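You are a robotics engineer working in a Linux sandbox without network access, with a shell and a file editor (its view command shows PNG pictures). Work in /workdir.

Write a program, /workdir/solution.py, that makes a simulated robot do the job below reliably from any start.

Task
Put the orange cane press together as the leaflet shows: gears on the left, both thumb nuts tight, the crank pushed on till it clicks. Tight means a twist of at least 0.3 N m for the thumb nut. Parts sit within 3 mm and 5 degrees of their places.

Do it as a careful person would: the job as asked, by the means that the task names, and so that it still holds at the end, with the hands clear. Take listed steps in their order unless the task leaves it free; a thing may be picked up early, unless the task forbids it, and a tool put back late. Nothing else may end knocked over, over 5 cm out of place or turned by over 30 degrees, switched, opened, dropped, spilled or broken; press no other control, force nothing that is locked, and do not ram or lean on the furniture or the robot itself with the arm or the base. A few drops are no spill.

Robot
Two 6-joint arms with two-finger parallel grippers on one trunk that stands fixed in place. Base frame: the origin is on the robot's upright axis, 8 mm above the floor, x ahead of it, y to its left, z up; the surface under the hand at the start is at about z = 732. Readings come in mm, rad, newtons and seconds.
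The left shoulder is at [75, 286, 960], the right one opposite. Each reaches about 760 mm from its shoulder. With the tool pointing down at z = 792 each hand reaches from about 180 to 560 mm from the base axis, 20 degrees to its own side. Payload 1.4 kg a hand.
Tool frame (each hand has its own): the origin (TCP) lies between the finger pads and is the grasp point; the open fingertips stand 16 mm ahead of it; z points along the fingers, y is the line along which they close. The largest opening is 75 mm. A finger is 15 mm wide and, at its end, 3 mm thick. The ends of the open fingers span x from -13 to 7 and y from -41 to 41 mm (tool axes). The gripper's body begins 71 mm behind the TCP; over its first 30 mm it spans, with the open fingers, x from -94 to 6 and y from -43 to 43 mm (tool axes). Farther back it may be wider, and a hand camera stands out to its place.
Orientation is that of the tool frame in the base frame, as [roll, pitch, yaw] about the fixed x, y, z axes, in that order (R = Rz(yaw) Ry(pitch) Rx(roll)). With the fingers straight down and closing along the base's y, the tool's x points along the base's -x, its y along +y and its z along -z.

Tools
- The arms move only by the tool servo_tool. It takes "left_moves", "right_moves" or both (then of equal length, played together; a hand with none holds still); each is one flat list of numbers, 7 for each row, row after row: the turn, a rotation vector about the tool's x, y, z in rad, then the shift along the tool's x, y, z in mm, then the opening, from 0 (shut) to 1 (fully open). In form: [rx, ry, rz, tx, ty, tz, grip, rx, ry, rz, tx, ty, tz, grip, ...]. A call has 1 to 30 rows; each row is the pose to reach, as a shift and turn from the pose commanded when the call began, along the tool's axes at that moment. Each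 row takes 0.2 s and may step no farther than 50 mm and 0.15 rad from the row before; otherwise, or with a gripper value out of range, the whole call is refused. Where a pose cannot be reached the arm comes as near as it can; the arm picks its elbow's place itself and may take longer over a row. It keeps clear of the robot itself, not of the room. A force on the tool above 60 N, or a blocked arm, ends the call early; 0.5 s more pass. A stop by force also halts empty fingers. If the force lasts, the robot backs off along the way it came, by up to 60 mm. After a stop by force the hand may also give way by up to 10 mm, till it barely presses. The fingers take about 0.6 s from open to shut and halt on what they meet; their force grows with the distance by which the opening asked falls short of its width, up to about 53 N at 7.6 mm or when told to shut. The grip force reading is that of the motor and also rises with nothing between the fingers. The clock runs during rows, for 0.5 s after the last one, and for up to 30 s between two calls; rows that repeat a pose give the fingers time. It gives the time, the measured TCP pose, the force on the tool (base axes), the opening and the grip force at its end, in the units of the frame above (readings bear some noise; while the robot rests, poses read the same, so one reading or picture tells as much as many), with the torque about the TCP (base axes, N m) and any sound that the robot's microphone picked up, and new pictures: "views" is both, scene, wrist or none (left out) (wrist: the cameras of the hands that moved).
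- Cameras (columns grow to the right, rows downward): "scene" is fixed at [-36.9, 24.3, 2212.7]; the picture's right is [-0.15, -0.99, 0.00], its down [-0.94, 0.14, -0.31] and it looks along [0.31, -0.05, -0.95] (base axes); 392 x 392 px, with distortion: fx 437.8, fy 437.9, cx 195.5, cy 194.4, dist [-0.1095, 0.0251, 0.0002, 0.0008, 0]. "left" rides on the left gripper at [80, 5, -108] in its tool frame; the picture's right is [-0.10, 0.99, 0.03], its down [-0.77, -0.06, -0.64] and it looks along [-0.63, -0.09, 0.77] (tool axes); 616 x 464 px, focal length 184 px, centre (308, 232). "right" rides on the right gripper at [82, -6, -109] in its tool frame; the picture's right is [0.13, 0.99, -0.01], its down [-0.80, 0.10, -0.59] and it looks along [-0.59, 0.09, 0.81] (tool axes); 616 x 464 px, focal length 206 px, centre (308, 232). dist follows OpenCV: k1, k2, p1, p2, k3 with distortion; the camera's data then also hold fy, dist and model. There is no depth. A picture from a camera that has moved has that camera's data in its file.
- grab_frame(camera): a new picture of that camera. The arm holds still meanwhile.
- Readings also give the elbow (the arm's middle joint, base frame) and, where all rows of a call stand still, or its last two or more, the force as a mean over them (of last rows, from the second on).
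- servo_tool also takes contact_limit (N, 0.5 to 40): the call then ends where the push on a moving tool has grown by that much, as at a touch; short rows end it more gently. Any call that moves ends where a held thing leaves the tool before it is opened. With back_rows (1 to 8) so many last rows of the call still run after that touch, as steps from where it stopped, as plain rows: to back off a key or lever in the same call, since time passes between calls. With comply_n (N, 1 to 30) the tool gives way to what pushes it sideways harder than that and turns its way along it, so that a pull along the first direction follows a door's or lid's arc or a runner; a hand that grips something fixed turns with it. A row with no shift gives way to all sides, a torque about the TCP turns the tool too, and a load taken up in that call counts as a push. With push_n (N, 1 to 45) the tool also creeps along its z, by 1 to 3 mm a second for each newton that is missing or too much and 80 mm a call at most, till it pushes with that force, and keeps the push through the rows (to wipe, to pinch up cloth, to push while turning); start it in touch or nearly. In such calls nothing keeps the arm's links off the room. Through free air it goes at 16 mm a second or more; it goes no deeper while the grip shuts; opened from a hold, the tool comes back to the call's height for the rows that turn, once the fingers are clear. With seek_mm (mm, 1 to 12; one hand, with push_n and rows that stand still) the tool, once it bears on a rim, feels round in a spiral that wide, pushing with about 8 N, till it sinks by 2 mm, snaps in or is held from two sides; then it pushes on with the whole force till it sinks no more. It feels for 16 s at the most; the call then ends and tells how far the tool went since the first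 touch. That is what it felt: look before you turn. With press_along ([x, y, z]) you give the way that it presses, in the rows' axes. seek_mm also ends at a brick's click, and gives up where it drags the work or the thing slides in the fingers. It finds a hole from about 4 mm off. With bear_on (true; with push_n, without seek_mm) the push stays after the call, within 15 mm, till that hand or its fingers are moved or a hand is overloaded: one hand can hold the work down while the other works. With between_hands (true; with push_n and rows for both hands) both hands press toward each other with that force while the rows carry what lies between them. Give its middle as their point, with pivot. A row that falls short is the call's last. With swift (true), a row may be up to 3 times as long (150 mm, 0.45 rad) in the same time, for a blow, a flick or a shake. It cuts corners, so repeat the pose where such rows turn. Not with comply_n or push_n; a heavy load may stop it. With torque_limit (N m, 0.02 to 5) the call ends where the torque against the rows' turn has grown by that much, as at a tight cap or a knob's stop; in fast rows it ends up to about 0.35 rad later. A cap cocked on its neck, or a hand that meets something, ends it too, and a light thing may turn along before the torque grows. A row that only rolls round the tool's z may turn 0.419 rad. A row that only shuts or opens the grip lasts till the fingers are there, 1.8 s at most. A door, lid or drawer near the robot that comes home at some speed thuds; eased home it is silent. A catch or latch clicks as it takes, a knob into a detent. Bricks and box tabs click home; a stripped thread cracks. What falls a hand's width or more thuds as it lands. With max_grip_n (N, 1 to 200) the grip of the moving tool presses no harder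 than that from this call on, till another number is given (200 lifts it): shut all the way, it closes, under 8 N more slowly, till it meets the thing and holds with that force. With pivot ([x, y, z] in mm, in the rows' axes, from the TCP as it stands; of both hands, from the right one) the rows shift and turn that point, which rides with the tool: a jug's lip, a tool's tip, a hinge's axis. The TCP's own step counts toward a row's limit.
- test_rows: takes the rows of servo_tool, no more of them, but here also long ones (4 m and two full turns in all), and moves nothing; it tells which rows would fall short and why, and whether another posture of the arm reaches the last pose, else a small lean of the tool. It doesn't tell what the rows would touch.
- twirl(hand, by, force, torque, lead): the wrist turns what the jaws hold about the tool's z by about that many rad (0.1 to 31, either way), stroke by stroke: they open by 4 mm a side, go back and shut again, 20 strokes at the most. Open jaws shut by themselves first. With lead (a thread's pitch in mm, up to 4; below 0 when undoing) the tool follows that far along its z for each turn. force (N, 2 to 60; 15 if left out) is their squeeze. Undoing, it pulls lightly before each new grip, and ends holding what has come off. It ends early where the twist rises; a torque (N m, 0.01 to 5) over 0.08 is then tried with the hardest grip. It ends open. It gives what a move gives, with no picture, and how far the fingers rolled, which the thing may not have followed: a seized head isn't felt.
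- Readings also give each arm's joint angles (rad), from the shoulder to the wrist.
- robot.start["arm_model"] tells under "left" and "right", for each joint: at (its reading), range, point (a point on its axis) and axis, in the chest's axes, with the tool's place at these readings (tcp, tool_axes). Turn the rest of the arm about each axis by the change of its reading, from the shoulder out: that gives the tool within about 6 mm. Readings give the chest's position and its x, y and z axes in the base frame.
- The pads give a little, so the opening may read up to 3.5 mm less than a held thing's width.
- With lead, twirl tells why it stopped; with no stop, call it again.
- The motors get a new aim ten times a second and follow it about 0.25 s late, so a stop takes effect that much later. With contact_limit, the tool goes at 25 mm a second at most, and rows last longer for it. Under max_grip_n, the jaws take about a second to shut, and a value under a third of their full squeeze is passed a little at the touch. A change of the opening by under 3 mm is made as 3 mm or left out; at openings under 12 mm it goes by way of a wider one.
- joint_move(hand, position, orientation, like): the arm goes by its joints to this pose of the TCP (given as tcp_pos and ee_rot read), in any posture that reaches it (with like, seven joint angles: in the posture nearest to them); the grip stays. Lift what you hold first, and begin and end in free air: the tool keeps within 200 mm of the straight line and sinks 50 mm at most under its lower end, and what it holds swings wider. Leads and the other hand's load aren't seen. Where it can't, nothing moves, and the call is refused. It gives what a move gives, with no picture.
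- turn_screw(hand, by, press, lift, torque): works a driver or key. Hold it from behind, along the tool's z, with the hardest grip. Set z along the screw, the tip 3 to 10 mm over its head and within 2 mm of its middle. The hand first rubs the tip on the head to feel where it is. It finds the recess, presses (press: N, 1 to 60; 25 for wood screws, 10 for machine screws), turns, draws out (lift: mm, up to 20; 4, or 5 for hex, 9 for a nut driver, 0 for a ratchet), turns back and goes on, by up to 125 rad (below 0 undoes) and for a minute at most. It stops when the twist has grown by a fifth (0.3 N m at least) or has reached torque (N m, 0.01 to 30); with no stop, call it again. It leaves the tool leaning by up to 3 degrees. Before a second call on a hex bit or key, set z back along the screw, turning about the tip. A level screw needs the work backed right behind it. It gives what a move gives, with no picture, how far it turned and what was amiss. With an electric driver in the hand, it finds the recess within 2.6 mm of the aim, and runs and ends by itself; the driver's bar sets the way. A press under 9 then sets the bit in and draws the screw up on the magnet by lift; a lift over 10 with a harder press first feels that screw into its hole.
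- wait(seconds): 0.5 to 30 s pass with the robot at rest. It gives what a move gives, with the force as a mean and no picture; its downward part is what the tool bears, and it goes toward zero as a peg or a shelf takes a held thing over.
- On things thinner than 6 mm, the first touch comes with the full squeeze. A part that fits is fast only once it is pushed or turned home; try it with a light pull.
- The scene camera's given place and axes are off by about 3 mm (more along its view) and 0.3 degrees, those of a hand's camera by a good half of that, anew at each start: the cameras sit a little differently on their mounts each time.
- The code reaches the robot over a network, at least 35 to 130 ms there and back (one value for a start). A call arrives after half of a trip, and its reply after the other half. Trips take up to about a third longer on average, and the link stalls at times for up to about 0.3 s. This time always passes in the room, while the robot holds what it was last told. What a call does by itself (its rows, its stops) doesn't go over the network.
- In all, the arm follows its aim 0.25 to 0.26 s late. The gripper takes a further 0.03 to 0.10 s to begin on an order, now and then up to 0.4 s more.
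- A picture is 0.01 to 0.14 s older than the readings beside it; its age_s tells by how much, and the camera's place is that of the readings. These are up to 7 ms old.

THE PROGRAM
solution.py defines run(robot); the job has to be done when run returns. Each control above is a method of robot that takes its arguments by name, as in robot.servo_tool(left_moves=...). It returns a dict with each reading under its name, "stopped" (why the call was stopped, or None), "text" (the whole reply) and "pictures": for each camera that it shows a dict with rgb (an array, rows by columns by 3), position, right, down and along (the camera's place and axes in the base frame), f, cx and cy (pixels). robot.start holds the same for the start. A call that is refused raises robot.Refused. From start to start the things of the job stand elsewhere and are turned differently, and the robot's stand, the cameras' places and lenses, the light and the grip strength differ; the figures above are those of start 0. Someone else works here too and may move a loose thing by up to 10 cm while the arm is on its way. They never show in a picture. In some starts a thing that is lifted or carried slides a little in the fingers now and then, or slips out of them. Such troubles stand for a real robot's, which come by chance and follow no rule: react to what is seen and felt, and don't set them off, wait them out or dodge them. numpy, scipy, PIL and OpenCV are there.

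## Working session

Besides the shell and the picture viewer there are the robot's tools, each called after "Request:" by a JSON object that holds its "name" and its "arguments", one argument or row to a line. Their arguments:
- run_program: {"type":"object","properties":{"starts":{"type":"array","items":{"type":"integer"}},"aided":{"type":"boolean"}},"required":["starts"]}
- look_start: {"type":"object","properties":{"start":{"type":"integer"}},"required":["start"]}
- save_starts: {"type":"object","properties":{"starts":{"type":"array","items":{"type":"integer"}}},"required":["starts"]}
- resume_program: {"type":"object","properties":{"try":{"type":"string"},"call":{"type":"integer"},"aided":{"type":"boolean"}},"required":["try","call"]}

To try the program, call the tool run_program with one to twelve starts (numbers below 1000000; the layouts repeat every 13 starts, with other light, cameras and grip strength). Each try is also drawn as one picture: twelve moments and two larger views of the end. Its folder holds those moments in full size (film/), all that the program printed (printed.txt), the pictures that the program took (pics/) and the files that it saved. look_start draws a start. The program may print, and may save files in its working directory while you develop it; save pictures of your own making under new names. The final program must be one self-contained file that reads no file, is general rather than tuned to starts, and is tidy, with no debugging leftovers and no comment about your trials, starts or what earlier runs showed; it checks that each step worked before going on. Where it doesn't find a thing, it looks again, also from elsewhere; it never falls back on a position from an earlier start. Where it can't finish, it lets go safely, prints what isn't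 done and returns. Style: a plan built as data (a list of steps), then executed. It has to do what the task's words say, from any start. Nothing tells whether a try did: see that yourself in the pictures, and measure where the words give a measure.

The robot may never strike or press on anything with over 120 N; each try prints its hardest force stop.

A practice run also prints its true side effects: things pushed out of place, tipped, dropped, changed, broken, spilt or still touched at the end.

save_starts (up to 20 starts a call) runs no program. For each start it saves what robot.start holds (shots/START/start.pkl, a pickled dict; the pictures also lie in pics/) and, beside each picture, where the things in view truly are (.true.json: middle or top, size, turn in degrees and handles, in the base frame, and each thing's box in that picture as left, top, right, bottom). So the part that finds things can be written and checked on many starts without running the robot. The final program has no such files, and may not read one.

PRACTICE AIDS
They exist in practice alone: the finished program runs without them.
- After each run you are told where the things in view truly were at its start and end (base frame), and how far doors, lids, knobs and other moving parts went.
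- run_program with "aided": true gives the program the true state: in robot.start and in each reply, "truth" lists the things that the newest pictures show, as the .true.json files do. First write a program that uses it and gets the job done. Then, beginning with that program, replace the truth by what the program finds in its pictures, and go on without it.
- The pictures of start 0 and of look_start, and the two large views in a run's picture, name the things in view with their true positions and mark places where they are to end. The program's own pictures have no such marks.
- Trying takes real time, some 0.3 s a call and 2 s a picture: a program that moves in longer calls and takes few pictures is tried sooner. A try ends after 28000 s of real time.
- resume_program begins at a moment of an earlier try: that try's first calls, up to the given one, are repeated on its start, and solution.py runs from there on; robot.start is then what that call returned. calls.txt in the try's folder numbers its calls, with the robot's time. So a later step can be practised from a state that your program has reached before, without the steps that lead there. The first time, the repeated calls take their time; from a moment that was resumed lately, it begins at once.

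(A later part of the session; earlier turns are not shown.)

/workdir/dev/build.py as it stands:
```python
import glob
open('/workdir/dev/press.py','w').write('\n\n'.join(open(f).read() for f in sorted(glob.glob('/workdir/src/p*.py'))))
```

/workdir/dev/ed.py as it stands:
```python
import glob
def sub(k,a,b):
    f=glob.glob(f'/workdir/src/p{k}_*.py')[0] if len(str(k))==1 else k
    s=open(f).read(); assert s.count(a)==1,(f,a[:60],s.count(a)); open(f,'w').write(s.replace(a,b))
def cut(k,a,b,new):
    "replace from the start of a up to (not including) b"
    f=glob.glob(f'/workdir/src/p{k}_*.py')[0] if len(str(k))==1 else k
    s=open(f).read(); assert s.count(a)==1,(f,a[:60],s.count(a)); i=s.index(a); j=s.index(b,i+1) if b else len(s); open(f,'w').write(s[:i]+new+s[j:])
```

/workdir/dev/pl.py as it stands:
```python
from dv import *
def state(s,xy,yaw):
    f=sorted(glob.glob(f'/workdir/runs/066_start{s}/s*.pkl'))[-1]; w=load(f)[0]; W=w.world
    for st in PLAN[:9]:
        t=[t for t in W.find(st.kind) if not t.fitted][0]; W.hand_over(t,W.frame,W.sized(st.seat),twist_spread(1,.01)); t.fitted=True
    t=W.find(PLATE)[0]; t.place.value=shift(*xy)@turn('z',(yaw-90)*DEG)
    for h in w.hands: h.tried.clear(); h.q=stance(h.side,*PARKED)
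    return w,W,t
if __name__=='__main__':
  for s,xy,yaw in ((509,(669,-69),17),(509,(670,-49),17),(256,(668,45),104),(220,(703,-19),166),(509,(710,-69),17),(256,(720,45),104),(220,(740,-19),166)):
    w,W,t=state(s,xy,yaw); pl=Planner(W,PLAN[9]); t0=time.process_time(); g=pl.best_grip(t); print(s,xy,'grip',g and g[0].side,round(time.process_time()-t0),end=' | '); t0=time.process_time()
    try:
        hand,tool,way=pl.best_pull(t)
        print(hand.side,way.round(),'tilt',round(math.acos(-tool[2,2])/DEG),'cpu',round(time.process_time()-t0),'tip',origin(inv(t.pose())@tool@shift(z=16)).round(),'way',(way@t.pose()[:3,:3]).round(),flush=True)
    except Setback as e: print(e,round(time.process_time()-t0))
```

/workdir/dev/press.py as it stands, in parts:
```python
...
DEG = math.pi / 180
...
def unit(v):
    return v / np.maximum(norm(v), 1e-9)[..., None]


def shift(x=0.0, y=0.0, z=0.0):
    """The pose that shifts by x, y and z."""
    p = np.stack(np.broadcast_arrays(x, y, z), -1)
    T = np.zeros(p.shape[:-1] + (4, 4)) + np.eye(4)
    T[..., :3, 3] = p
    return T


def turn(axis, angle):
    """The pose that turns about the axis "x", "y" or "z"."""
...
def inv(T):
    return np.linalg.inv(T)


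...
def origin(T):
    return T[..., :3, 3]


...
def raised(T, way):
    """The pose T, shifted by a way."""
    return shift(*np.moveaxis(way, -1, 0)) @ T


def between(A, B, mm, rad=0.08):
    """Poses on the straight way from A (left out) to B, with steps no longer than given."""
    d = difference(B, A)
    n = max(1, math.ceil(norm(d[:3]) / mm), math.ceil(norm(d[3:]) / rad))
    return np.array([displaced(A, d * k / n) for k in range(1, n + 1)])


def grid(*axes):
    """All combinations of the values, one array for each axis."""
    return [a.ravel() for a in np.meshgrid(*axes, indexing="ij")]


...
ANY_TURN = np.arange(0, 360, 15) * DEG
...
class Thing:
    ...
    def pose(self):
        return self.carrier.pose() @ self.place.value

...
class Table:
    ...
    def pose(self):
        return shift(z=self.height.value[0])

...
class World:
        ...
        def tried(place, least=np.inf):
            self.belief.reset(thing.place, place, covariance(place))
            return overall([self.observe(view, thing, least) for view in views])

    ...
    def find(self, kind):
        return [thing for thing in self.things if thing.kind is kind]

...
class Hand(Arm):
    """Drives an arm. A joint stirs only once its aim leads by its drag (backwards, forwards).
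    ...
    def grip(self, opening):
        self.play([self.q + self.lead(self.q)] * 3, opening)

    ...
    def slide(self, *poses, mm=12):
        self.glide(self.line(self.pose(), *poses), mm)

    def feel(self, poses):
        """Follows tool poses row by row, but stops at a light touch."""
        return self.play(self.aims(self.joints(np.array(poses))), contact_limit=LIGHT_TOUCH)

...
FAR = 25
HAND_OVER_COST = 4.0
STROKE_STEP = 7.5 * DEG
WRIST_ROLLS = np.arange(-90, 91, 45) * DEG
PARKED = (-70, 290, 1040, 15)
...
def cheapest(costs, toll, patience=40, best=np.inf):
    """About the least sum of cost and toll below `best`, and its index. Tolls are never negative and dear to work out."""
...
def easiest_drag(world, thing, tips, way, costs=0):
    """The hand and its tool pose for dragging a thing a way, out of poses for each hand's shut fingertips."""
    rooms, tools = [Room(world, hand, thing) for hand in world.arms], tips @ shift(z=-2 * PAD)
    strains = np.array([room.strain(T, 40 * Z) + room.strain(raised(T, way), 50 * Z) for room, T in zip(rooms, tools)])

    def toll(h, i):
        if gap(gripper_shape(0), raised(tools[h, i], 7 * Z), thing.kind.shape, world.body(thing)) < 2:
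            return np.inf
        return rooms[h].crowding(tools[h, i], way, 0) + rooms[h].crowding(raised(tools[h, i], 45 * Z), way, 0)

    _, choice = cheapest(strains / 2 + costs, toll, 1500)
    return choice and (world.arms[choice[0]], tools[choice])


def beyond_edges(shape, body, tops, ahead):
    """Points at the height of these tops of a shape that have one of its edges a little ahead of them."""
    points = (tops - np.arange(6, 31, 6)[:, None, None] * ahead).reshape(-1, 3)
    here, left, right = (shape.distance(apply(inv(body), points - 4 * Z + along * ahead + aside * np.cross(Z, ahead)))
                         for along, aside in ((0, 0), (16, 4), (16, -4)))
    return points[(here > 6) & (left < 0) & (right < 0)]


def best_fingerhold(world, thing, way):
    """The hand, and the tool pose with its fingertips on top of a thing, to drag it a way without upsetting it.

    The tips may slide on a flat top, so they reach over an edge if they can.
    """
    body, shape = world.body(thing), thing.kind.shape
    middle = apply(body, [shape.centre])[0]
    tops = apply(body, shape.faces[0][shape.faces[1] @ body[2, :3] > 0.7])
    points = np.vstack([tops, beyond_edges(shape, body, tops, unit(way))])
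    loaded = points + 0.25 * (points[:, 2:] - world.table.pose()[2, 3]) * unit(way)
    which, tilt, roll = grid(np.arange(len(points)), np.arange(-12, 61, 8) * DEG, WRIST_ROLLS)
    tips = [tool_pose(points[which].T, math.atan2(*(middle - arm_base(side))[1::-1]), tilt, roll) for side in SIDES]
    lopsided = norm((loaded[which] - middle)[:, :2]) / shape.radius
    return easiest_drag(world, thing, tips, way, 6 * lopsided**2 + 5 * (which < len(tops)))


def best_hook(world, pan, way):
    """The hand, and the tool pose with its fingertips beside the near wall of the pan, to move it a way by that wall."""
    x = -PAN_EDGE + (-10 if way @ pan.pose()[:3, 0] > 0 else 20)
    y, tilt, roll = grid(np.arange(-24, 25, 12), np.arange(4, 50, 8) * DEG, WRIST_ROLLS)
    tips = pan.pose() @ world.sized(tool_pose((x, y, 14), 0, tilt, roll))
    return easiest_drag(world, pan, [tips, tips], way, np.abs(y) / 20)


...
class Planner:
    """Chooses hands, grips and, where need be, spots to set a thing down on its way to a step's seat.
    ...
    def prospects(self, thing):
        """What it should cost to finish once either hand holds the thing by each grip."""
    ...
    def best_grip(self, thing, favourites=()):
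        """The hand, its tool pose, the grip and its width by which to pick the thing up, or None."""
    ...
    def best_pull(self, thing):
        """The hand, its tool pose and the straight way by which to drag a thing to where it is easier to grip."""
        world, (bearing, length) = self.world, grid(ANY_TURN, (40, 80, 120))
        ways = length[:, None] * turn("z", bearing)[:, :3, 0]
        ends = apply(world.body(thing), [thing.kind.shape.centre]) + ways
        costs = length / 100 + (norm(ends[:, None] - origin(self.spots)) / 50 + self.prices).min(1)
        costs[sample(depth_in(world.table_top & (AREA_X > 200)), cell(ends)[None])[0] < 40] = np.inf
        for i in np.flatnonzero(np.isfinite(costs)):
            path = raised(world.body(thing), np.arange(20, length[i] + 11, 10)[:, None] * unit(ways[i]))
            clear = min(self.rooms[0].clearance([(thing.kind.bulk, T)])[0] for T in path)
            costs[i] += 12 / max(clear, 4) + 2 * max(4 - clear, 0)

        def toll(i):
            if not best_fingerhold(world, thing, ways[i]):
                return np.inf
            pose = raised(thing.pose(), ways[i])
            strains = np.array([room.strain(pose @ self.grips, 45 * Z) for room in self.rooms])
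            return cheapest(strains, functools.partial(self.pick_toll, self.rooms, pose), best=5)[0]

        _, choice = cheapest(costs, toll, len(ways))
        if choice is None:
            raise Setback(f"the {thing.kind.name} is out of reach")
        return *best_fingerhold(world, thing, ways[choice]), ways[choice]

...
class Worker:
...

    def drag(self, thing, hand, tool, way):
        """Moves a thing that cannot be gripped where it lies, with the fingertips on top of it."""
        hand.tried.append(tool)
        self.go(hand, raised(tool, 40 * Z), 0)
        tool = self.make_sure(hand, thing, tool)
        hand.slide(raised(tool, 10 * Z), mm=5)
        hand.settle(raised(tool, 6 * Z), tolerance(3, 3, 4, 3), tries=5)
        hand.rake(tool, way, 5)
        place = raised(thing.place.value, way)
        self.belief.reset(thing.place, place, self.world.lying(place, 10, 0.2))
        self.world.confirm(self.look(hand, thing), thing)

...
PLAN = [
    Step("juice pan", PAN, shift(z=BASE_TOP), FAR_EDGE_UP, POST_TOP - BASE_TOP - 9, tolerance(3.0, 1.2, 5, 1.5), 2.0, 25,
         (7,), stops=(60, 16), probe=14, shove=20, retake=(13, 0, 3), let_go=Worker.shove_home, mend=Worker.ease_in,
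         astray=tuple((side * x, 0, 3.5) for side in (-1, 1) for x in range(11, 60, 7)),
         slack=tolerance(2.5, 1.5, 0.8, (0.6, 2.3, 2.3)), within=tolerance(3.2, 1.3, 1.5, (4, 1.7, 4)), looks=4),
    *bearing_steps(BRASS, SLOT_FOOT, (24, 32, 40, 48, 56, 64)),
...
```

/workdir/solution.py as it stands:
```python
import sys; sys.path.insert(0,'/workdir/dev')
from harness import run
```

```bash
cd /workdir/dev; cat > cfg.py <<'E'
STEPS=[]
RESUME='067_start509/s44.pkl'
def pre(w,P):
    W=w.world; t=W.find(PLATE)[0]; pl=Planner(W,PLAN[9])
    def rake(self, tool, way, press):
        def say(k): print('    ',k,origin(inv(t.pose())@self.pose()@shift(z=16)).round(1),self.force.round())
        self.feel(between(self.pose(), tool, 4)); say('feel')
        self.rub(np.array([tool] * 2), press); say('press')
        ps=between(tool, raised(tool, way), 5)
        for i in range(0,len(ps),3): self.rub(ps[i:i+3], press); say(5*i+15)
        self.slide(raised(tool, way + 50 * Z))
    Hand.rake=rake
    for k in range(2):
        for h in w.hands: h.tried.clear()
        pl.prospects(t); t0=time.process_time()
        try:
            hand,tool,way=pl.best_pull(t)
            print('cpu',round(time.process_time()-t0),'tip in plate',origin(inv(t.pose())@tool@shift(z=16)).round(),'way',(way@t.pose()[:3,:3]).round(),'axes',(inv(t.pose())@tool)[:3,:3].T.round(2).tolist())
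            w.drag(t,hand,tool,way)
        except Setback as e: print(e)
        print('TRUTH',[(x['centre'],x['yaw']) for x in P.truth if 'plate' in x['name']])
E
```

```text
(no output)
```

Request:
{"name": "resume_program", "arguments": {
  "try": "067_start509",
  "call": 44,
  "aided": true
}}

```text
start 509: the program ran to its end; ended at 178 s after 26 calls; force stops 0; side effects: none; picture: runs/068_start509/film.png
truly, at the start (base frame, mm): juice pan middle [382.0, -407.0, 744.0], turned -108.0 degrees; brass bearing middle [415.0, -296.0, 743.0], turned 163.0 degrees; brass bearing middle [495.0, 137.0, 743.0], turned 4.0 degrees; white bearing middle [374.0, 272.0, 756.0], turned -101.0 degrees; white bearing middle [528.0, 73.0, 756.0], turned -174.0 degrees; black bearing middle [348.0, -71.0, 749.0], turned -141.0 degrees; black bearing middle [564.0, 244.0, 749.0], turned 117.0 degrees; green gear roller middle [534.0, -355.0, 765.0], turned -161.0 degrees; blue gear roller middle [605.0, -374.0, 765.0], turned -160.0 degrees; top plate middle [672.0, -69.0, 747.0], turned 17.0 degrees; thumb nut middle [403.0, -140.0, 741.0], turned 49.0 degrees; thumb nut middle [392.0, 197.0, 741.0], turned -55.0 degrees; press crank middle [383.0, 66.0, 744.0], turned 33.0 degrees; roller rest middle [569.0, -364.0, 740.0], turned -95.0 degrees
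truly, at the end (base frame, mm): juice pan middle [382.0, -407.0, 744.0], turned -108.0 degrees; brass bearing middle [415.0, -296.0, 743.0], turned 163.0 degrees; brass bearing middle [495.0, 137.0, 743.0], turned 4.0 degrees; white bearing middle [374.0, 272.0, 756.0], turned -101.0 degrees; white bearing middle [508.0, 89.0, 756.0], turned -179.0 degrees; black bearing middle [348.0, -71.0, 749.0], turned -141.0 degrees; black bearing middle [564.0, 244.0, 749.0], turned 117.0 degrees; green gear roller middle [534.0, -355.0, 765.0], turned -161.0 degrees; blue gear roller middle [605.0, -374.0, 765.0], turned -160.0 degrees; top plate middle [653.0, -2.0, 747.0], turned 2.0 degrees; thumb nut middle [403.0, -140.0, 741.0], turned 49.0 degrees; press crank middle [383.0, 66.0, 744.0], turned 33.0 degrees; roller rest middle [569.0, -364.0, 740.0], turned -95.0 degrees
```

```bash
cd /workdir; grep -v "survey\|tried" runs/068*/log.txt | sed 's/  */ /g' | cut -c1-190
```

```text
 /workdir/runs/068_start509
 [44-44] best_pull !! PULL left [658. -14.] by [-21. 77.] tilt 44
cpu 3 tip in plate [15. 4. 31.] way [-78. -19. 0.] axes [[-0.88, 0.48, -0.0], [0.34, 0.63, 0.69], [0.33, 0.61, -0.72]]
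 [46] confirm 0.80 frame 0.68 moved [-3.1 -4. 0. -0. 0. -0.6] true [ 495.5 -151.1 731.4]
 [47-47] settle 0.6 [-1.6 1.9 0.3 0.4 0.3 0. ] F[ 0. -0. 1.]
 [47-48] feel True off [ 0.7 -0.2 1.4 -0. 0. -0.1] F[-4. 2. 1.]
 feel [15.1 5.1 32.3] [-4. 2. 1.]
 press [14.5 3.8 28.9] [ 1. -1. 6.]
 15 [ 8.2 0.6 28.8] [ 2. -1. 3.]
 30 [-1. -6.1 28.9] [ 2. -3. 5.]
 45 [-11.6 -11.3 28.6] [ 0. -2. 4.]
 60 [-40.8 -27.5 6.2] [-1. -1. 4.]
 75 [-48.6 -29.8 6.2] [-0. -1. 3.]
 90 [-65.3 -37.3 -1.6] [-2. 1. 2.]
 [57] confirm 0.07 frame -1.00 moved [0. 0. 0. 0. 0. 0.] true [ 515.2 -222.4 731.4]
 [44-57] drag !! to [656. -8.]
TRUTH [([657.0, -11.0, 747.0], 2.0)]
 [57-57] best_pull !! PULL left [656. -8.] by [-21. 77.] tilt 44
cpu 3 tip in plate [15. 4. 31.] way [-78. -17. -0.] axes [[-0.87, 0.5, -0.0], [0.36, 0.62, 0.69], [0.35, 0.6, -0.72]]
 [59] confirm 0.78 frame 0.70 moved [-3. -3.7 0. 0. 0.1 -0.5] true [ 496. -151.7 731.4]
 [60-60] settle 0.8 [-1.6 2.5 1.2 0.1 0.2 0.1] F[-0. -0. 1.]
 [60-61] feel True off [ 0. 1. 2.5 0.1 -0. 0.1] F[-4. 3. 1.]
 feel [13.9 4.1 33.4] [-4. 3. 1.]
 press [13. 2.8 28.7] [-0. -0. 4.]
 15 [ 7.7 1. 28.9] [ 3. -2. 3.]
 30 [-1.5 -5.1 28.9] [ 0. -1. 3.]
 45 [-11.9 -10.5 28.6] [ 2. -3. 3.]
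 60 [-42.2 -27.1 6.3] [-1. 1. 3.]
 75 [-49.8 -29.1 6.5] [ 0. -1. 2.]
 90 [-69.3 -37.3 -1.9] [-2. 1. 3.]
 [70] confirm 0.76 frame -1.00 moved [ 26.2 -61.9 0.1 0.1 -0.1 0.7] true [ 493.3 -155.8 731.3]
 [57-70] drag !! to [652. 3.]
TRUTH [([653.0, -2.0, 747.0], 2.0)]
END 70 177.6 8 MB 211
```

```bash
cd /workdir/dev; python3 - <<'E'
from ed import *
sub(8,'np.arange(6, 31, 6)[:, None, None] * ahead','np.arange(16, 41, 6)[:, None, None] * ahead')
sub(8,'((0, 0), (16, 4), (16, -4))','((0, 0), (24, 4), (24, -4))')
sub(8,'(here > 6)','(here > 14)')
E
python3 build.py;  timeout 570 python3 pl.py
```

```text
509 (669, -69) grip None 1 | left [-31. 116.   0.] tilt 60 cpu 51 tip [ 26. -14.  31.] way [-120.    4.    0.]
509 (670, -49) grip None 1 | left [-31. 116.   0.] tilt 60 cpu 11 tip [23. -2. 31.] way [-120.    4.    0.]
256 (668, 45) grip None 1 | left [-60. 104.   0.] tilt 52 cpu 2 tip [  5. -35.  29.] way [-33. 115.   0.]
220 (703, -19) grip None 1 | right [-85.  85.   0.] tilt 44 cpu 6 tip [-7. 12. 31.] way [ 62. 103.   0.]
509 (710, -69) grip None 1 | right [-60. 104.   0.] tilt 44 cpu 25 tip [25.  6. 31.] way [-117.  -27.    0.]
256 (720, 45) grip None 1 | left [-85.  85.   0.] tilt 44 cpu 2 tip [-17.  10.   8.] way [-62. 103.   0.]
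220 (740, -19) grip None 1 | left [-116.   31.    0.] tilt 52 cpu 25 tip [15. 35.  8.] way [  2. 120.   0.]
```

Request:
{"name": "resume_program", "arguments": {
  "try": "067_start509",
  "call": 44,
  "aided": true
}}

```text
start 509: the program ran to its end; ended at 230 s after 36 calls; force stops 0; side effects: none; picture: runs/069_start509/film.png
truly, at the start (base frame, mm): juice pan middle [382.0, -407.0, 744.0], turned -108.0 degrees; brass bearing middle [415.0, -296.0, 743.0], turned 163.0 degrees; brass bearing middle [495.0, 137.0, 743.0], turned 4.0 degrees; white bearing middle [374.0, 272.0, 756.0], turned -101.0 degrees; white bearing middle [528.0, 73.0, 756.0], turned -174.0 degrees; black bearing middle [348.0, -71.0, 749.0], turned -141.0 degrees; black bearing middle [564.0, 244.0, 749.0], turned 117.0 degrees; green gear roller middle [534.0, -355.0, 765.0], turned -161.0 degrees; blue gear roller middle [605.0, -374.0, 765.0], turned -160.0 degrees; top plate middle [672.0, -69.0, 747.0], turned 17.0 degrees; thumb nut middle [403.0, -140.0, 741.0], turned 49.0 degrees; thumb nut middle [392.0, 197.0, 741.0], turned -55.0 degrees; press crank middle [383.0, 66.0, 744.0], turned 33.0 degrees; roller rest middle [569.0, -364.0, 740.0], turned -95.0 degrees
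truly, at the end (base frame, mm): juice pan middle [382.0, -407.0, 744.0], turned -108.0 degrees; brass bearing middle [415.0, -296.0, 743.0], turned 163.0 degrees; brass bearing middle [495.0, 137.0, 743.0], turned 4.0 degrees; white bearing middle [517.0, 82.0, 756.0], turned -175.0 degrees; black bearing middle [348.0, -71.0, 749.0], turned -141.0 degrees; black bearing middle [564.0, 244.0, 749.0], turned 117.0 degrees; green gear roller middle [534.0, -355.0, 765.0], turned -161.0 degrees; blue gear roller middle [605.0, -374.0, 765.0], turned -160.0 degrees; top plate middle [655.0, 68.0, 747.0], turned -11.0 degrees; thumb nut middle [403.0, -140.0, 741.0], turned 49.0 degrees; thumb nut middle [392.0, 197.0, 741.0], turned -55.0 degrees; press crank middle [383.0, 66.0, 744.0], turned 33.0 degrees
```

```bash
cd /workdir; grep -v "survey\|tried" runs/069*/log.txt | sed 's/  */ /g' | cut -c1-190
```

```text
 /workdir/runs/069_start509
 [44-44] best_pull !! PULL right [658. -14.] by [-21. 77.] tilt 44
cpu 6 tip in plate [24. 7. 31.] way [-78. -19. 0.] axes [[-0.43, -0.76, -0.49], [-0.85, 0.17, 0.49], [-0.29, 0.63, -0.72]]
 [49] confirm 0.79 frame -1.00 moved [-0.6 -4.5 -0. 0. 0. -1.2] true [ 493.8 -150.4 731.4]
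 [50-51] settle 0.4 [-0.5 -0.2 1.6 0.3 -0.2 0. ] F[-1. 0. 1.]
 [51-52] feel True off [-1.7 1.9 -1.4 0.1 0.2 0.2] F[-5. -1. 1.]
 feel [22.6 5.1 29.4] [-5. -1. 1.]
 press [32. -8. 11.6] [-1. 0. 4.]
 15 [25.7 -5.2 11.4] [ 2. -1. 4.]
 30 [19.7 -5.4 11.8] [ 2. -2. 4.]
 45 [ 5.4 -12. 11.6] [-5. -4. 6.]
 60 [ -2.7 -12.3 11.8] [-4. -4. 4.]
 75 [-15.7 -15.7 11.7] [-1. -4. 3.]
 90 [-25.4 -20.5 11.7] [-4. -3. 4.]
 [61] confirm 0.76 frame -1.00 moved [ 22.5 -37.7 0.4 0.1 0. -5.1] true [ 497.2 -155.8 731. ]
 [44-61] drag !! to [654. 19.]
TRUTH [([659.0, 15.0, 747.0], -5.0)]
 [61-61] best_pull !! PULL left [654. 19.] by [ 0. 80.] tilt 36
cpu 2 tip in plate [23. 1. 31.] way [-80. -7. -0.] axes [[0.94, -0.34, 0.0], [-0.27, -0.76, -0.59], [0.2, 0.55, -0.81]]
 [68] confirm 0.77 frame -1.00 moved [ 2.4 -6. -0.1 0.3 -0.1 0.1] true [ 495.5 -149.6 731.1]
 [69-70] settle 0.4 [ 0.7 1.2 -1.8 0.1 0.2 0.1] F[-3. 2. 0.]
 [70-71] feel True off [-2.5 1.1 -5.6 0.2 0.6 0.1] F[-0. 1. 0.]
 feel [21.7 -2. 25.2] [-0. 1. 0.]
 press [19.5 -5.4 22.4] [-0. -0. 4.]
 15 [16.2 -4.3 22.5] [-1. -1. 5.]
 30 [ 5.8 -10.3 22.5] [ 0. -2. 4.]
 45 [ -7.8 -13.6 22.4] [-0. -4. 3.]
 60 [-22.4 -14.7 22.2] [-2. -5. 4.]
 75 [-37.3 -16.2 22.1] [ 1. -3. 4.]
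 90 [-39.3 -16.7 22.4] [-0. -4. 3.]
 [80] confirm 0.79 frame -1.00 moved [ 0. -23.2 0.1 0. -0.2 -4.9] true [ 494.1 -153.6 731. ]
 [61-80] drag !! to [653. 70.]
TRUTH [([655.0, 68.0, 747.0], -11.0)]
END 80 230.1 11 MB 209
```

```bash
cd /workdir/dev; python3 - <<'E'
from ed import *
sub(8,'''"""The hand and its tool pose for dragging a thing a way, out of poses for each hand's shut fingertips."""''','''"""The cost, and the hand with its tool pose, for dragging a thing a way, out of poses for each hand's shut fingertips."""''')
sub(8,'''    _, choice = cheapest(strains / 2 + costs, toll, 1500)
    return choice and''','''    cost, choice = cheapest(strains / 2 + costs, toll, 1500)
    return cost, choice and''')
sub(8,'''"""The hand, and the tool pose with its fingertips on top of a thing, to drag it a way without upsetting it.''','''"""The same with the fingertips on top of the thing, so that it is not upset.''')
sub(8,'np.abs(y) / 20)','np.abs(y) / 20)[1]')
sub(8,'''        """The hand, its tool pose and the straight way by which to drag a thing to where it is easier to grip."""
        world, (bearing, length) = self.world, grid(ANY_TURN, (40, 80, 120))
        ways = length[:, None] * turn("z", bearing)[:, :3, 0]
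''','''        """The hand, its tool pose and its straight stroke by which to drag a thing to where it is easier to grip."""
        world, (bearing, length) = self.world, grid(ANY_TURN, (40, 80, 120))
        ways = length[:, None] * turn("z", bearing)[:, :3, 0]
        strokes = ways + IDLE_WAY * unit(ways)
''')
sub(8,'np.arange(20, length[i] + 11, 10)','np.arange(20, length[i] + IDLE_WAY + 1, 10)')
sub(8,'''            if not best_fingerhold(world, thing, ways[i]):
                return np.inf
''','')
sub(8,'''            return cheapest(strains, functools.partial(self.pick_toll, self.rooms, pose), best=5)[0]
''','''            gripping = cheapest(strains, functools.partial(self.pick_toll, self.rooms, pose), best=5)[0]
            return gripping + best_fingerhold(world, thing, strokes[i])[0]
''')
sub(8,'return *best_fingerhold(world, thing, ways[choice]), ways[choice]','return *best_fingerhold(world, thing, strokes[choice])[1], strokes[choice]')
sub(8,'HAND_OVER_COST = 4.0\n','HAND_OVER_COST = 4.0\nIDLE_WAY = 20\n')
sub(9,'def drag(self, thing, hand, tool, way):','def drag(self, thing, hand, tool, stroke):')
sub(9,'''        hand.rake(tool, way, 5)
        place = raised(thing.place.value, way)''','''        hand.rake(tool, stroke, 5)
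        place = raised(thing.place.value, stroke - IDLE_WAY * unit(stroke))''')
E
python3 build.py; timeout 570 python3 pl.py
```

```text
509 (669, -69) grip None 1 | right [16. 58.  0.] tilt 36 cpu 71 tip [ 24. -16.  31.] way [-51.  32.   0.]
509 (670, -49) grip None 1 | right [-26.  97.   0.] tilt 36 cpu 58 tip [28.  2. 31.] way [-100.    3.    0.]
256 (668, 45) grip None 1 | left [-70. 121.   0.] tilt 52 cpu 13 tip [  5. -35.  29.] way [-39. 135.   0.]
220 (703, -19) grip None 1 | right [-36. 135.   0.] tilt 52 cpu 20 tip [-25.  -7.  31.] way [122.  68.   0.]
509 (710, -69) grip None 1 | right [-70. 121.   0.] tilt 44 cpu 75 tip [25.  6. 31.] way [-136.  -31.    0.]
256 (720, 45) grip None 0 | left [-70. 121.   0.] tilt 60 cpu 11 tip [  5. -35.  29.] way [-39. 135.   0.]
220 (740, -19) grip None 1 | right [-36. 135.   0.] tilt 44 cpu 35 tip [-59.  32.   8.] way [122.  68.   0.]
```

```bash
cd /workdir/dev; python3 - <<'E'
from ed import *
sub(8,'return gripping + best_fingerhold(world, thing, strokes[i])[0]','return gripping + best_fingerhold(world, thing, strokes[i])[0] / 3')
sub(8,'6 * lopsided**2 + 5 * (which < len(tops))','6 * lopsided**2 + 9 * (which < len(tops))')
E
python3 build.py; cat > pl4.py <<'E'
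from pl import *
C=((509,(669,-69),17),(256,(668,45),104),(220,(703,-19),166),(509,(670,-49),17),(509,(710,-69),17),(256,(720,45),104),(220,(740,-19),166),(220,(703,-70),166))
for s,xy,yaw in C[int(sys.argv[1])::2]:
    w,W,t=state(s,xy,yaw); pl=Planner(W,PLAN[9]); o=f'{s} {xy}'; t0=time.process_time()
    for k in range(5):
        g=pl.best_grip(t)
        if g: o+=' GRIP '+g[0].side; break
        try: hand,tool,way=pl.best_pull(t)
        except Setback as e: o+=str(e); break
        o+=f' | {hand.side[0]} {way[:2].round()} t{round(math.acos(-tool[2,2])/DEG)} {origin(inv(t.pose())@tool@shift(z=16)).round()}'
        t.place.value=raised(t.place.value,way-35*unit(way)); hand.tried.append(tool)
    print(o,'cpu',round(time.process_time()-t0),flush=True)
E
(timeout 570 python3 pl4.py 0 & timeout 570 python3 pl4.py 1; wait) | sed 's/  */ /g'
```

```text
256 (668, 45) | l [-70. 121.] t52 [ 5. -35. 29.] GRIP left cpu 4
509 (670, -49) | l [-36. 135.] t60 [23. -2. 31.] GRIP right cpu 23
256 (720, 45) | l [-70. 121.] t60 [ 5. -35. 29.] GRIP left cpu 9
220 (703, -70) | r [-36. 135.] t44 [-26. 1. 31.] GRIP left cpu 21
509 (669, -69) | l [-36. 135.] t60 [ 26. -14. 31.] GRIP right cpu 67
220 (703, -19) | r [-36. 135.] t52 [-25. -7. 31.] GRIP left cpu 18
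509 (710, -69) | r [-70. 121.] t44 [25. 6. 31.] GRIP right cpu 69
220 (740, -19) | r [-36. 135.] t44 [-59. 32. 8.] GRIP left cpu 37
```

```bash
cd /workdir; : > dev/cfg.py; python3 dev/build.py; cp dev/press.py solution.py; cp solution.py dev/solution_070.py; cp -r src dev/src_070; diff dev/solution_063.py solution.py; python3 /tmp/unused.py
```

```text
1490a1491
> IDLE_WAY = 20
1686c1687
<     """The hand and its tool pose for dragging a thing a way, out of poses for each hand's shut fingertips."""
---
>     """The cost, and the hand with its tool pose, for dragging a thing a way, out of poses for each hand's shut fingertips."""
1695,1696c1696,1705
<     _, choice = cheapest(strains / 2 + costs, toll, 1500)
<     return choice and (world.arms[choice[0]], tools[choice])
---
>     cost, choice = cheapest(strains / 2 + costs, toll, 1500)
>     return cost, choice and (world.arms[choice[0]], tools[choice])
> 
> 
> def beyond_edges(shape, body, tops, ahead):
>     """Points at the height of these tops of a shape that have one of its edges a little ahead of them."""
>     points = (tops - np.arange(16, 41, 6)[:, None, None] * ahead).reshape(-1, 3)
>     here, left, right = (shape.distance(apply(inv(body), points - 4 * Z + along * ahead + aside * np.cross(Z, ahead)))
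>                          for along, aside in ((0, 0), (24, 4), (24, -4)))
>     return points[(here > 14) & (left < 0) & (right < 0)]
1700c1709,1712
<     """The hand, and the tool pose with its fingertips on top of a thing, to drag it a way without upsetting it."""
---
>     """The same with the fingertips on top of the thing, so that it is not upset.
> 
>     The tips may slide on a flat top, so they reach over an edge if they can.
>     """
1703c1715,1716
<     points = apply(body, shape.faces[0][shape.faces[1] @ body[2, :3] > 0.7])
---
>     tops = apply(body, shape.faces[0][shape.faces[1] @ body[2, :3] > 0.7])
>     points = np.vstack([tops, beyond_edges(shape, body, tops, unit(way))])
1705c1718
<     which, tilt, roll = grid(np.arange(len(points)), np.arange(-12, 70, 8) * DEG, WRIST_ROLLS)
---
>     which, tilt, roll = grid(np.arange(len(points)), np.arange(-12, 61, 8) * DEG, WRIST_ROLLS)
1707c1720,1721
<     return easiest_drag(world, thing, tips, way, 6 * (norm((loaded[which] - middle)[:, :2]) / shape.radius)**2)
---
>     lopsided = norm((loaded[which] - middle)[:, :2]) / shape.radius
>     return easiest_drag(world, thing, tips, way, 6 * lopsided**2 + 9 * (which < len(tops)))
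1715c1729
<     return easiest_drag(world, pan, [tips, tips], way, np.abs(y) / 20)
---
>     return easiest_drag(world, pan, [tips, tips], way, np.abs(y) / 20)[1]
1821c1835
<         """The hand, its tool pose and the straight way by which to drag a thing to where it is easier to grip."""
---
>         """The hand, its tool pose and its straight stroke by which to drag a thing to where it is easier to grip."""
1823a1838
>         strokes = ways + IDLE_WAY * unit(ways)
1828c1843
<             path = raised(world.body(thing), np.arange(20, length[i] + 11, 10)[:, None] * unit(ways[i]))
---
>             path = raised(world.body(thing), np.arange(20, length[i] + IDLE_WAY + 1, 10)[:, None] * unit(ways[i]))
1833,1834d1847
<             if not best_fingerhold(world, thing, ways[i]):
<                 return np.inf
1837c1850,1851
<             return cheapest(strains, functools.partial(self.pick_toll, self.rooms, pose), best=5)[0]
---
>             gripping = cheapest(strains, functools.partial(self.pick_toll, self.rooms, pose), best=5)[0]
>             return gripping + best_fingerhold(world, thing, strokes[i])[0] / 3
1842c1856
<         return *best_fingerhold(world, thing, ways[choice]), ways[choice]
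---
>         return *best_fingerhold(world, thing, strokes[choice])[1], strokes[choice]
1992c2006
<     def drag(self, thing, hand, tool, way):
---
>     def drag(self, thing, hand, tool, stroke):
1996,1997c2010,2014
<         hand.rake(self.make_sure(hand, thing, tool), way, 5)
<         place = raised(thing.place.value, way)
---
>         tool = self.make_sure(hand, thing, tool)
>         hand.slide(raised(tool, 10 * Z), mm=5)
>         hand.settle(raised(tool, 6 * Z), tolerance(3, 3, 4, 3), tries=5)
>         hand.rake(tool, stroke, 5)
>         place = raised(thing.place.value, stroke - IDLE_WAY * unit(stroke))
def run 2425
arg let_go thing 2121
arg let_go pose 2121
arg take_out step 2189
```

Request:
{"name": "run_program", "arguments": {
  "starts": [509,513,514,515,516,519,522]
}}

```text
start 509: the program ran to its end; ended at 1917 s after 843 calls; force stops 0; side effects: none; picture: runs/070_start509/film.png
truly, at the start (base frame, mm): juice pan middle [382.0, -407.0, 744.0], turned -108.0 degrees; brass bearing middle [415.0, -296.0, 743.0], turned 163.0 degrees; brass bearing middle [495.0, 137.0, 743.0], turned 4.0 degrees; white bearing middle [374.0, 272.0, 756.0], turned -101.0 degrees; white bearing middle [528.0, 73.0, 756.0], turned -174.0 degrees; black bearing middle [348.0, -71.0, 749.0], turned -141.0 degrees; black bearing middle [564.0, 244.0, 749.0], turned 117.0 degrees; green gear roller middle [534.0, -355.0, 765.0], turned -161.0 degrees; blue gear roller middle [605.0, -374.0, 765.0], turned -160.0 degrees; top plate middle [672.0, -69.0, 747.0], turned 17.0 degrees; thumb nut middle [403.0, -140.0, 741.0], turned 49.0 degrees; thumb nut middle [392.0, 197.0, 741.0], turned -55.0 degrees; press crank middle [383.0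, 66.0, 744.0], turned 33.0 degrees; roller rest middle [569.0, -364.0, 740.0], turned -95.0 degrees
truly, at the end (base frame, mm): juice pan middle [498.0, -150.0, 757.0], turned -96.0 degrees; brass bearing middle [489.0, -211.0, 791.0], turned 84.0 degrees; white bearing middle [490.0, -211.0, 826.0], turned -96.0 degrees; black bearing middle [490.0, -211.0, 867.0], turned 84.0 degrees; green gear roller middle [497.0, -143.0, 802.0], turned 174.0 degrees; blue gear roller middle [495.0, -160.0, 850.0], turned -6.0 degrees; top plate middle [496.0, -151.0, 901.0], turned -96.0 degrees; thumb nut middle [472.0, -88.0, 903.0], turned -29.0 degrees; thumb nut middle [519.0, -214.0, 903.0], turned 164.0 degrees; press crank middle [483.0, -282.0, 810.0], turned -3.0 degrees
The press is put together.

start 513: the program ran to its end; ended at 1921 s after 1024 calls; force stops 0; side effects: none; picture: runs/070_start513/film.png
truly, at the start (base frame, mm): juice pan middle [328.0, -7.0, 761.0], turned 1.0 degrees; brass bearing middle [438.0, -123.0, 760.0], turned 162.0 degrees; brass bearing middle [215.0, 49.0, 760.0], turned 63.0 degrees; white bearing middle [459.0, 190.0, 773.0], turned -150.0 degrees; white bearing middle [535.0, 99.0, 773.0], turned -27.0 degrees; black bearing middle [483.0, -219.0, 766.0], turned 139.0 degrees; black bearing middle [386.0, 227.0, 766.0], turned -26.0 degrees; green gear roller middle [672.0, -203.0, 784.0], turned -48.0 degrees; blue gear roller middle [733.0, -167.0, 784.0], turned -50.0 degrees; top plate middle [607.0, 241.0, 764.0], turned 101.0 degrees; thumb nut middle [237.0, 156.0, 758.0], turned -132.0 degrees; thumb nut middle [345.0, 326.0, 758.0], turned 88.0 degrees; press crank middle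 [579.0, -331.0, 761.0], turned -119.0 degrees; roller rest middle [702.0, -185.0, 758.0], turned -49.0 degrees
truly, at the end (base frame, mm): juice pan middle [514.0, -37.0, 774.0], turned -49.0 degrees; brass bearing middle [471.0, 7.0, 807.0], turned 133.0 degrees; brass bearing middle [552.0, -81.0, 807.0], turned -48.0 degrees; white bearing middle [552.0, -82.0, 843.0], turned 132.0 degrees; white bearing middle [471.0, 7.0, 843.0], turned -48.0 degrees; black bearing middle [472.0, 7.0, 884.0], turned 133.0 degrees; green gear roller middle [506.0, -31.0, 819.0], turned -138.0 degrees; blue gear roller middle [517.0, -42.0, 866.0], turned 42.0 degrees; top plate middle [512.0, -37.0, 918.0], turned 132.0 degrees; thumb nut middle [450.0, -13.0, 919.0], turned -124.0 degrees; thumb nut middle [574.0, -61.0, 919.0], turned -9.0 degrees; press crank middle [599.0, -133.0, 827.0], turned -139.0 degrees
The press is put together.

start 514: the program ran to its end; ended at 1919 s after 961 calls; force stops 0; side effects: none; picture: runs/070_start514/film.png
truly, at the start (base frame, mm): juice pan middle [386.0, 97.0, 745.0], turned -14.0 degrees; brass bearing middle [310.0, -176.0, 745.0], turned 24.0 degrees; brass bearing middle [455.0, 50.0, 745.0], turned 164.0 degrees; white bearing middle [281.0, 274.0, 756.0], turned -137.0 degrees; white bearing middle [309.0, -282.0, 756.0], turned 104.0 degrees; black bearing middle [521.0, 228.0, 750.0], turned 9.0 degrees; black bearing middle [375.0, 289.0, 750.0], turned -45.0 degrees; green gear roller middle [457.0, -378.0, 768.0], turned 23.0 degrees; blue gear roller middle [523.0, -362.0, 768.0], turned 24.0 degrees; top plate middle [558.0, -79.0, 748.0], turned -85.0 degrees; thumb nut middle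 [358.0, -18.0, 742.0], turned 153.0 degrees; thumb nut middle [272.0, -123.0, 742.0], turned -135.0 degrees; press crank middle [320.0, -399.0, 745.0], turned 171.0 degrees; roller rest middle [490.0, -370.0, 744.0], turned -65.0 degrees
truly, at the end (base frame, mm): juice pan middle [404.0, -170.0, 757.0], turned -94.0 degrees; brass bearing middle [399.0, -221.0, 787.0], turned 86.0 degrees; white bearing middle [398.0, -222.0, 819.0], turned -94.0 degrees; white bearing middle [406.0, -113.0, 819.0], turned 86.0 degrees; black bearing middle [398.0, -222.0, 857.0], turned 86.0 degrees; black bearing middle [406.0, -113.0, 857.0], turned 86.0 degrees; green gear roller middle [402.0, -160.0, 797.0], turned 176.0 degrees; blue gear roller middle [402.0, -174.0, 841.0], turned -4.0 degrees; top plate middle [403.0, -167.0, 887.0], turned -94.0 degrees; thumb nut middle [425.0, -223.0, 889.0], turned -5.0 degrees; thumb nut middle [379.0, -111.0, 889.0], turned -70.0 degrees; press crank middle [394.0, -285.0, 805.0], turned -4.0 degrees
left black bearing: the black bearing is not where it was
right black bearing: the right arm stopped short: stopped in row 7 (right hand): the held thing left the tool; the commanded pose is now the measured one
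top plate: the right arm stopped short: stopped in row 7 (right hand): the held thing left the tool; the commanded pose is now the measured one
right thumb nut: the thumb nut did not find its way in
Not done: juice pan

start 515: the program ran to its end; ended at 1634 s after 772 calls; force stops 0; side effects: none; picture: runs/070_start515/film.png
truly, at the start (base frame, mm): juice pan middle [278.0, 196.0, 745.0], turned -96.0 degrees; brass bearing middle [316.0, 488.0, 744.0], turned -47.0 degrees; brass bearing middle [462.0, 275.0, 744.0], turned -85.0 degrees; white bearing middle [387.0, 391.0, 756.0], turned -156.0 degrees; white bearing middle [427.0, 116.0, 756.0], turned -81.0 degrees; black bearing middle [315.0, 40.0, 750.0], turned 46.0 degrees; black bearing middle [481.0, 147.0, 750.0], turned -150.0 degrees; green gear roller middle [474.0, -254.0, 766.0], turned -71.0 degrees; blue gear roller middle [546.0, -240.0, 766.0], turned -68.0 degrees; top plate middle [647.0, 164.0, 748.0], turned -32.0 degrees; thumb nut middle [245.0, 92.0, 742.0], turned -104.0 degrees; thumb nut middle [302.0, -65.0, 742.0], turned -159.0 degrees; press crank middle [281.0, -199.0, 745.0], turned 175.0 degrees; roller rest middle [510.0, -247.0, 742.0], turned -68.0 degrees; press leaflet middle [749.0, -223.0, 866.0], turned -98.0 degrees
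truly, at the end (base frame, mm): juice pan middle [422.0, -9.0, 757.0], turned 89.0 degrees; brass bearing middle [419.0, -66.0, 789.0], turned -91.0 degrees; brass bearing middle [421.0, 46.0, 789.0], turned -91.0 degrees; white bearing middle [419.0, -67.0, 822.0], turned -91.0 degrees; white bearing middle [421.0, 47.0, 822.0], turned -91.0 degrees; green gear roller middle [420.0, -4.0, 799.0], turned 179.0 degrees; blue gear roller middle [420.0, -17.0, 845.0], turned -1.0 degrees; top plate middle [420.0, -10.0, 894.0], turned -90.0 degrees; thumb nut middle [448.0, -67.0, 895.0], turned 166.0 degrees; thumb nut middle [392.0, 47.0, 895.0], turned -46.0 degrees; press crank middle [419.0, -133.0, 807.0], turned 1.0 degrees
green gear roller: the green gear roller did not go in
The press is put together.

start 516: the program ran to its end; ended at 2436 s after 1431 calls; force stops 0; side effects: none; picture: runs/070_start516/film.png
truly, at the start (base frame, mm): juice pan middle [426.0, 135.0, 742.0], turned -93.0 degrees; brass bearing middle [416.0, -86.0, 741.0], turned 40.0 degrees; brass bearing middle [420.0, -186.0, 741.0], turned 77.0 degrees; white bearing middle [347.0, 337.0, 753.0], turned -119.0 degrees; white bearing middle [565.0, 142.0, 753.0], turned -179.0 degrees; black bearing middle [405.0, 265.0, 747.0], turned -167.0 degrees; black bearing middle [346.0, 240.0, 747.0], turned 87.0 degrees; green gear roller middle [524.0, -278.0, 763.0], turned -87.0 degrees; blue gear roller middle [599.0, -283.0, 763.0], turned -84.0 degrees; top plate middle [676.0, 46.0, 745.0], turned 104.0 degrees; thumb nut middle [385.0, -12.0, 739.0], turned 175.0 degrees; thumb nut middle [437.0, 410.0, 739.0], turned -91.0 degrees; press crank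 middle [392.0, -310.0, 742.0], turned 172.0 degrees; roller rest middle [562.0, -280.0, 739.0], turned -84.0 degrees; press leaflet middle [779.0, -452.0, 863.0], turned -90.0 degrees
truly, at the end (base frame, mm): juice pan middle [514.0, -74.0, 754.0], turned -86.0 degrees; brass bearing middle [512.0, -16.0, 786.0], turned 94.0 degrees; brass bearing middle [520.0, -130.0, 786.0], turned 94.0 degrees; white bearing middle [520.0, -130.0, 820.0], turned -86.0 degrees; white bearing middle [512.0, -16.0, 820.0], turned -86.0 degrees; black bearing middle [512.0, -16.0, 859.0], turned -86.0 degrees; green gear roller middle [515.0, -66.0, 797.0], turned -176.0 degrees; blue gear roller middle [517.0, -79.0, 842.0], turned 4.0 degrees; top plate middle [515.0, -74.0, 891.0], turned 94.0 degrees; thumb nut middle [483.0, -18.0, 893.0], turned -66.0 degrees; thumb nut middle [548.0, -128.0, 893.0], turned -61.0 degrees; press crank middle [525.0, -196.0, 805.0], turned 7.0 degrees
juice pan: the juice pan did not sit right
green gear roller: the right arm stopped short: out of reach
green gear roller: the right arm stopped short: out of reach
left thumb nut: the thumb nut did not find its way in
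The press is put together.

start 519: the program ran to its end; ended at 1751 s after 866 calls; force stops 0; side effects: none; picture: runs/070_start519/film.png
truly, at the start (base frame, mm): juice pan middle [290.0, -346.0, 743.0], turned 78.0 degrees; brass bearing middle [306.0, -183.0, 742.0], turned 15.0 degrees; brass bearing middle [491.0, 55.0, 742.0], turned 93.0 degrees; white bearing middle [314.0, 219.0, 754.0], turned -26.0 degrees; white bearing middle [540.0, -80.0, 754.0], turned 25.0 degrees; black bearing middle [448.0, 204.0, 748.0], turned 130.0 degrees; black bearing middle [393.0, 249.0, 748.0], turned 15.0 degrees; green gear roller middle [530.0, -293.0, 764.0], turned -93.0 degrees; blue gear roller middle [600.0, -310.0, 764.0], turned -97.0 degrees; top plate middle [709.0, -6.0, 746.0], turned 166.0 degrees; thumb nut middle [320.0, -47.0, 739.0], turned -32.0 degrees; thumb nut middle [534.0, 302.0, 739.0], turned 135.0 degrees; press crank middle [351.0, 99.0, 743.0], turned -165.0 degrees
truly, at the end (base frame, mm): juice pan middle [440.0, -101.0, 755.0], turned -93.0 degrees; brass bearing middle [441.0, -40.0, 789.0], turned -93.0 degrees; brass bearing middle [435.0, -159.0, 789.0], turned 87.0 degrees; white bearing middle [434.0, -160.0, 824.0], turned -93.0 degrees; white bearing middle [441.0, -40.0, 824.0], turned 87.0 degrees; black bearing middle [441.0, -40.0, 865.0], turned 87.0 degrees; black bearing middle [434.0, -160.0, 865.0], turned -93.0 degrees; green gear roller middle [439.0, -92.0, 800.0], turned 177.0 degrees; blue gear roller middle [438.0, -105.0, 847.0], turned -3.0 degrees; top plate middle [438.0, -99.0, 899.0], turned 87.0 degrees; thumb nut middle [411.0, -39.0, 900.0], turned 29.0 degrees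; thumb nut middle [464.0, -161.0, 900.0], turned -74.0 degrees; press crank middle [431.0, -227.0, 808.0], turned 4.0 degrees
left black bearing: the fingers missed the black bearing
left black bearing: the black bearing is not where it was
top plate: the top plate did not go in
The press is put together.

start 522: the program ran to its end; ended at 1913 s after 894 calls; force stops 0; side effects: none; picture: runs/070_start522/film.png
truly, at the start (base frame, mm): juice pan middle [382.0, -407.0, 744.0], turned -108.0 degrees; brass bearing middle [415.0, -296.0, 743.0], turned 163.0 degrees; brass bearing middle [495.0, 137.0, 743.0], turned 4.0 degrees; white bearing middle [374.0, 272.0, 756.0], turned -101.0 degrees; white bearing middle [528.0, 73.0, 756.0], turned -174.0 degrees; black bearing middle [348.0, -71.0, 749.0], turned -141.0 degrees; black bearing middle [564.0, 244.0, 749.0], turned 117.0 degrees; green gear roller middle [534.0, -355.0, 765.0], turned -161.0 degrees; blue gear roller middle [605.0, -374.0, 765.0], turned -160.0 degrees; top plate middle [672.0, -69.0, 747.0], turned 17.0 degrees; thumb nut middle [403.0, -140.0, 741.0], turned 49.0 degrees; thumb nut middle [392.0, 197.0, 741.0], turned -55.0 degrees; press crank middle [383.0, 66.0, 744.0], turned 33.0 degrees; roller rest middle [569.0, -364.0, 740.0], turned -95.0 degrees
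truly, at the end (base frame, mm): juice pan middle [498.0, -153.0, 757.0], turned -96.0 degrees; brass bearing middle [502.0, -91.0, 791.0], turned 84.0 degrees; brass bearing middle [490.0, -211.0, 791.0], turned 84.0 degrees; white bearing middle [490.0, -211.0, 826.0], turned -96.0 degrees; white bearing middle [503.0, -91.0, 826.0], turned -96.0 degrees; black bearing middle [503.0, -91.0, 867.0], turned -96.0 degrees; green gear roller middle [497.0, -143.0, 802.0], turned 174.0 degrees; blue gear roller middle [496.0, -158.0, 850.0], turned -6.0 degrees; top plate middle [497.0, -152.0, 901.0], turned -96.0 degrees; thumb nut middle [472.0, -88.0, 903.0], turned -7.0 degrees; thumb nut middle [519.0, -214.0, 903.0], turned 158.0 degrees; press crank middle [483.0, -281.0, 810.0], turned 11.0 degrees
juice pan: the fingers missed the juice pan
juice pan: the juice pan is not where it was
juice pan: the juice pan is not where it was
The press is put together.
```

```bash
cd /workdir; echo "STEPS=[0]" > dev/cfg.py; printf "import sys; sys.path.insert(0,'/workdir/dev')\nfrom harness import run\n" > solution.py
```

```text
(no output)
```

Request:
{"name": "run_program", "arguments": {
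  "starts": [514],
  "aided": true
}}

```text
start 514: the program ran to its end; ended at 660 s after 260 calls; force stops 0; side effects: none; picture: runs/071_start514/film.png
truly, at the start (base frame, mm): juice pan middle [386.0, 97.0, 745.0], turned -14.0 degrees; brass bearing middle [310.0, -176.0, 745.0], turned 24.0 degrees; brass bearing middle [455.0, 50.0, 745.0], turned 164.0 degrees; white bearing middle [281.0, 274.0, 756.0], turned -137.0 degrees; white bearing middle [309.0, -282.0, 756.0], turned 104.0 degrees; black bearing middle [521.0, 228.0, 750.0], turned 9.0 degrees; black bearing middle [375.0, 289.0, 750.0], turned -45.0 degrees; green gear roller middle [457.0, -378.0, 768.0], turned 23.0 degrees; blue gear roller middle [523.0, -362.0, 768.0], turned 24.0 degrees; top plate middle [558.0, -79.0, 748.0], turned -85.0 degrees; thumb nut middle [358.0, -18.0, 742.0], turned 153.0 degrees; thumb nut middle [272.0, -123.0, 742.0], turned -135.0 degrees; press crank middle [320.0, -399.0, 745.0], turned 171.0 degrees; roller rest middle [490.0, -370.0, 744.0], turned -65.0 degrees
truly, at the end (base frame, mm): juice pan middle [404.0, -169.0, 757.0], turned -94.0 degrees; brass bearing middle [310.0, -176.0, 745.0], turned 24.0 degrees; brass bearing middle [455.0, 50.0, 745.0], turned 164.0 degrees; white bearing middle [309.0, -282.0, 756.0], turned 104.0 degrees; black bearing middle [521.0, 228.0, 750.0], turned 9.0 degrees; black bearing middle [375.0, 289.0, 750.0], turned -45.0 degrees; green gear roller middle [457.0, -378.0, 768.0], turned 23.0 degrees; blue gear roller middle [523.0, -362.0, 768.0], turned 24.0 degrees; top plate middle [558.0, -79.0, 748.0], turned -85.0 degrees; thumb nut middle [358.0, -18.0, 742.0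], turned 153.0 degrees; thumb nut middle [272.0, -123.0, 742.0], turned -135.0 degrees; press crank middle [320.0, -399.0, 745.0], turned 171.0 degrees; roller rest middle [490.0, -370.0, 744.0], turned -65.0 degrees
```

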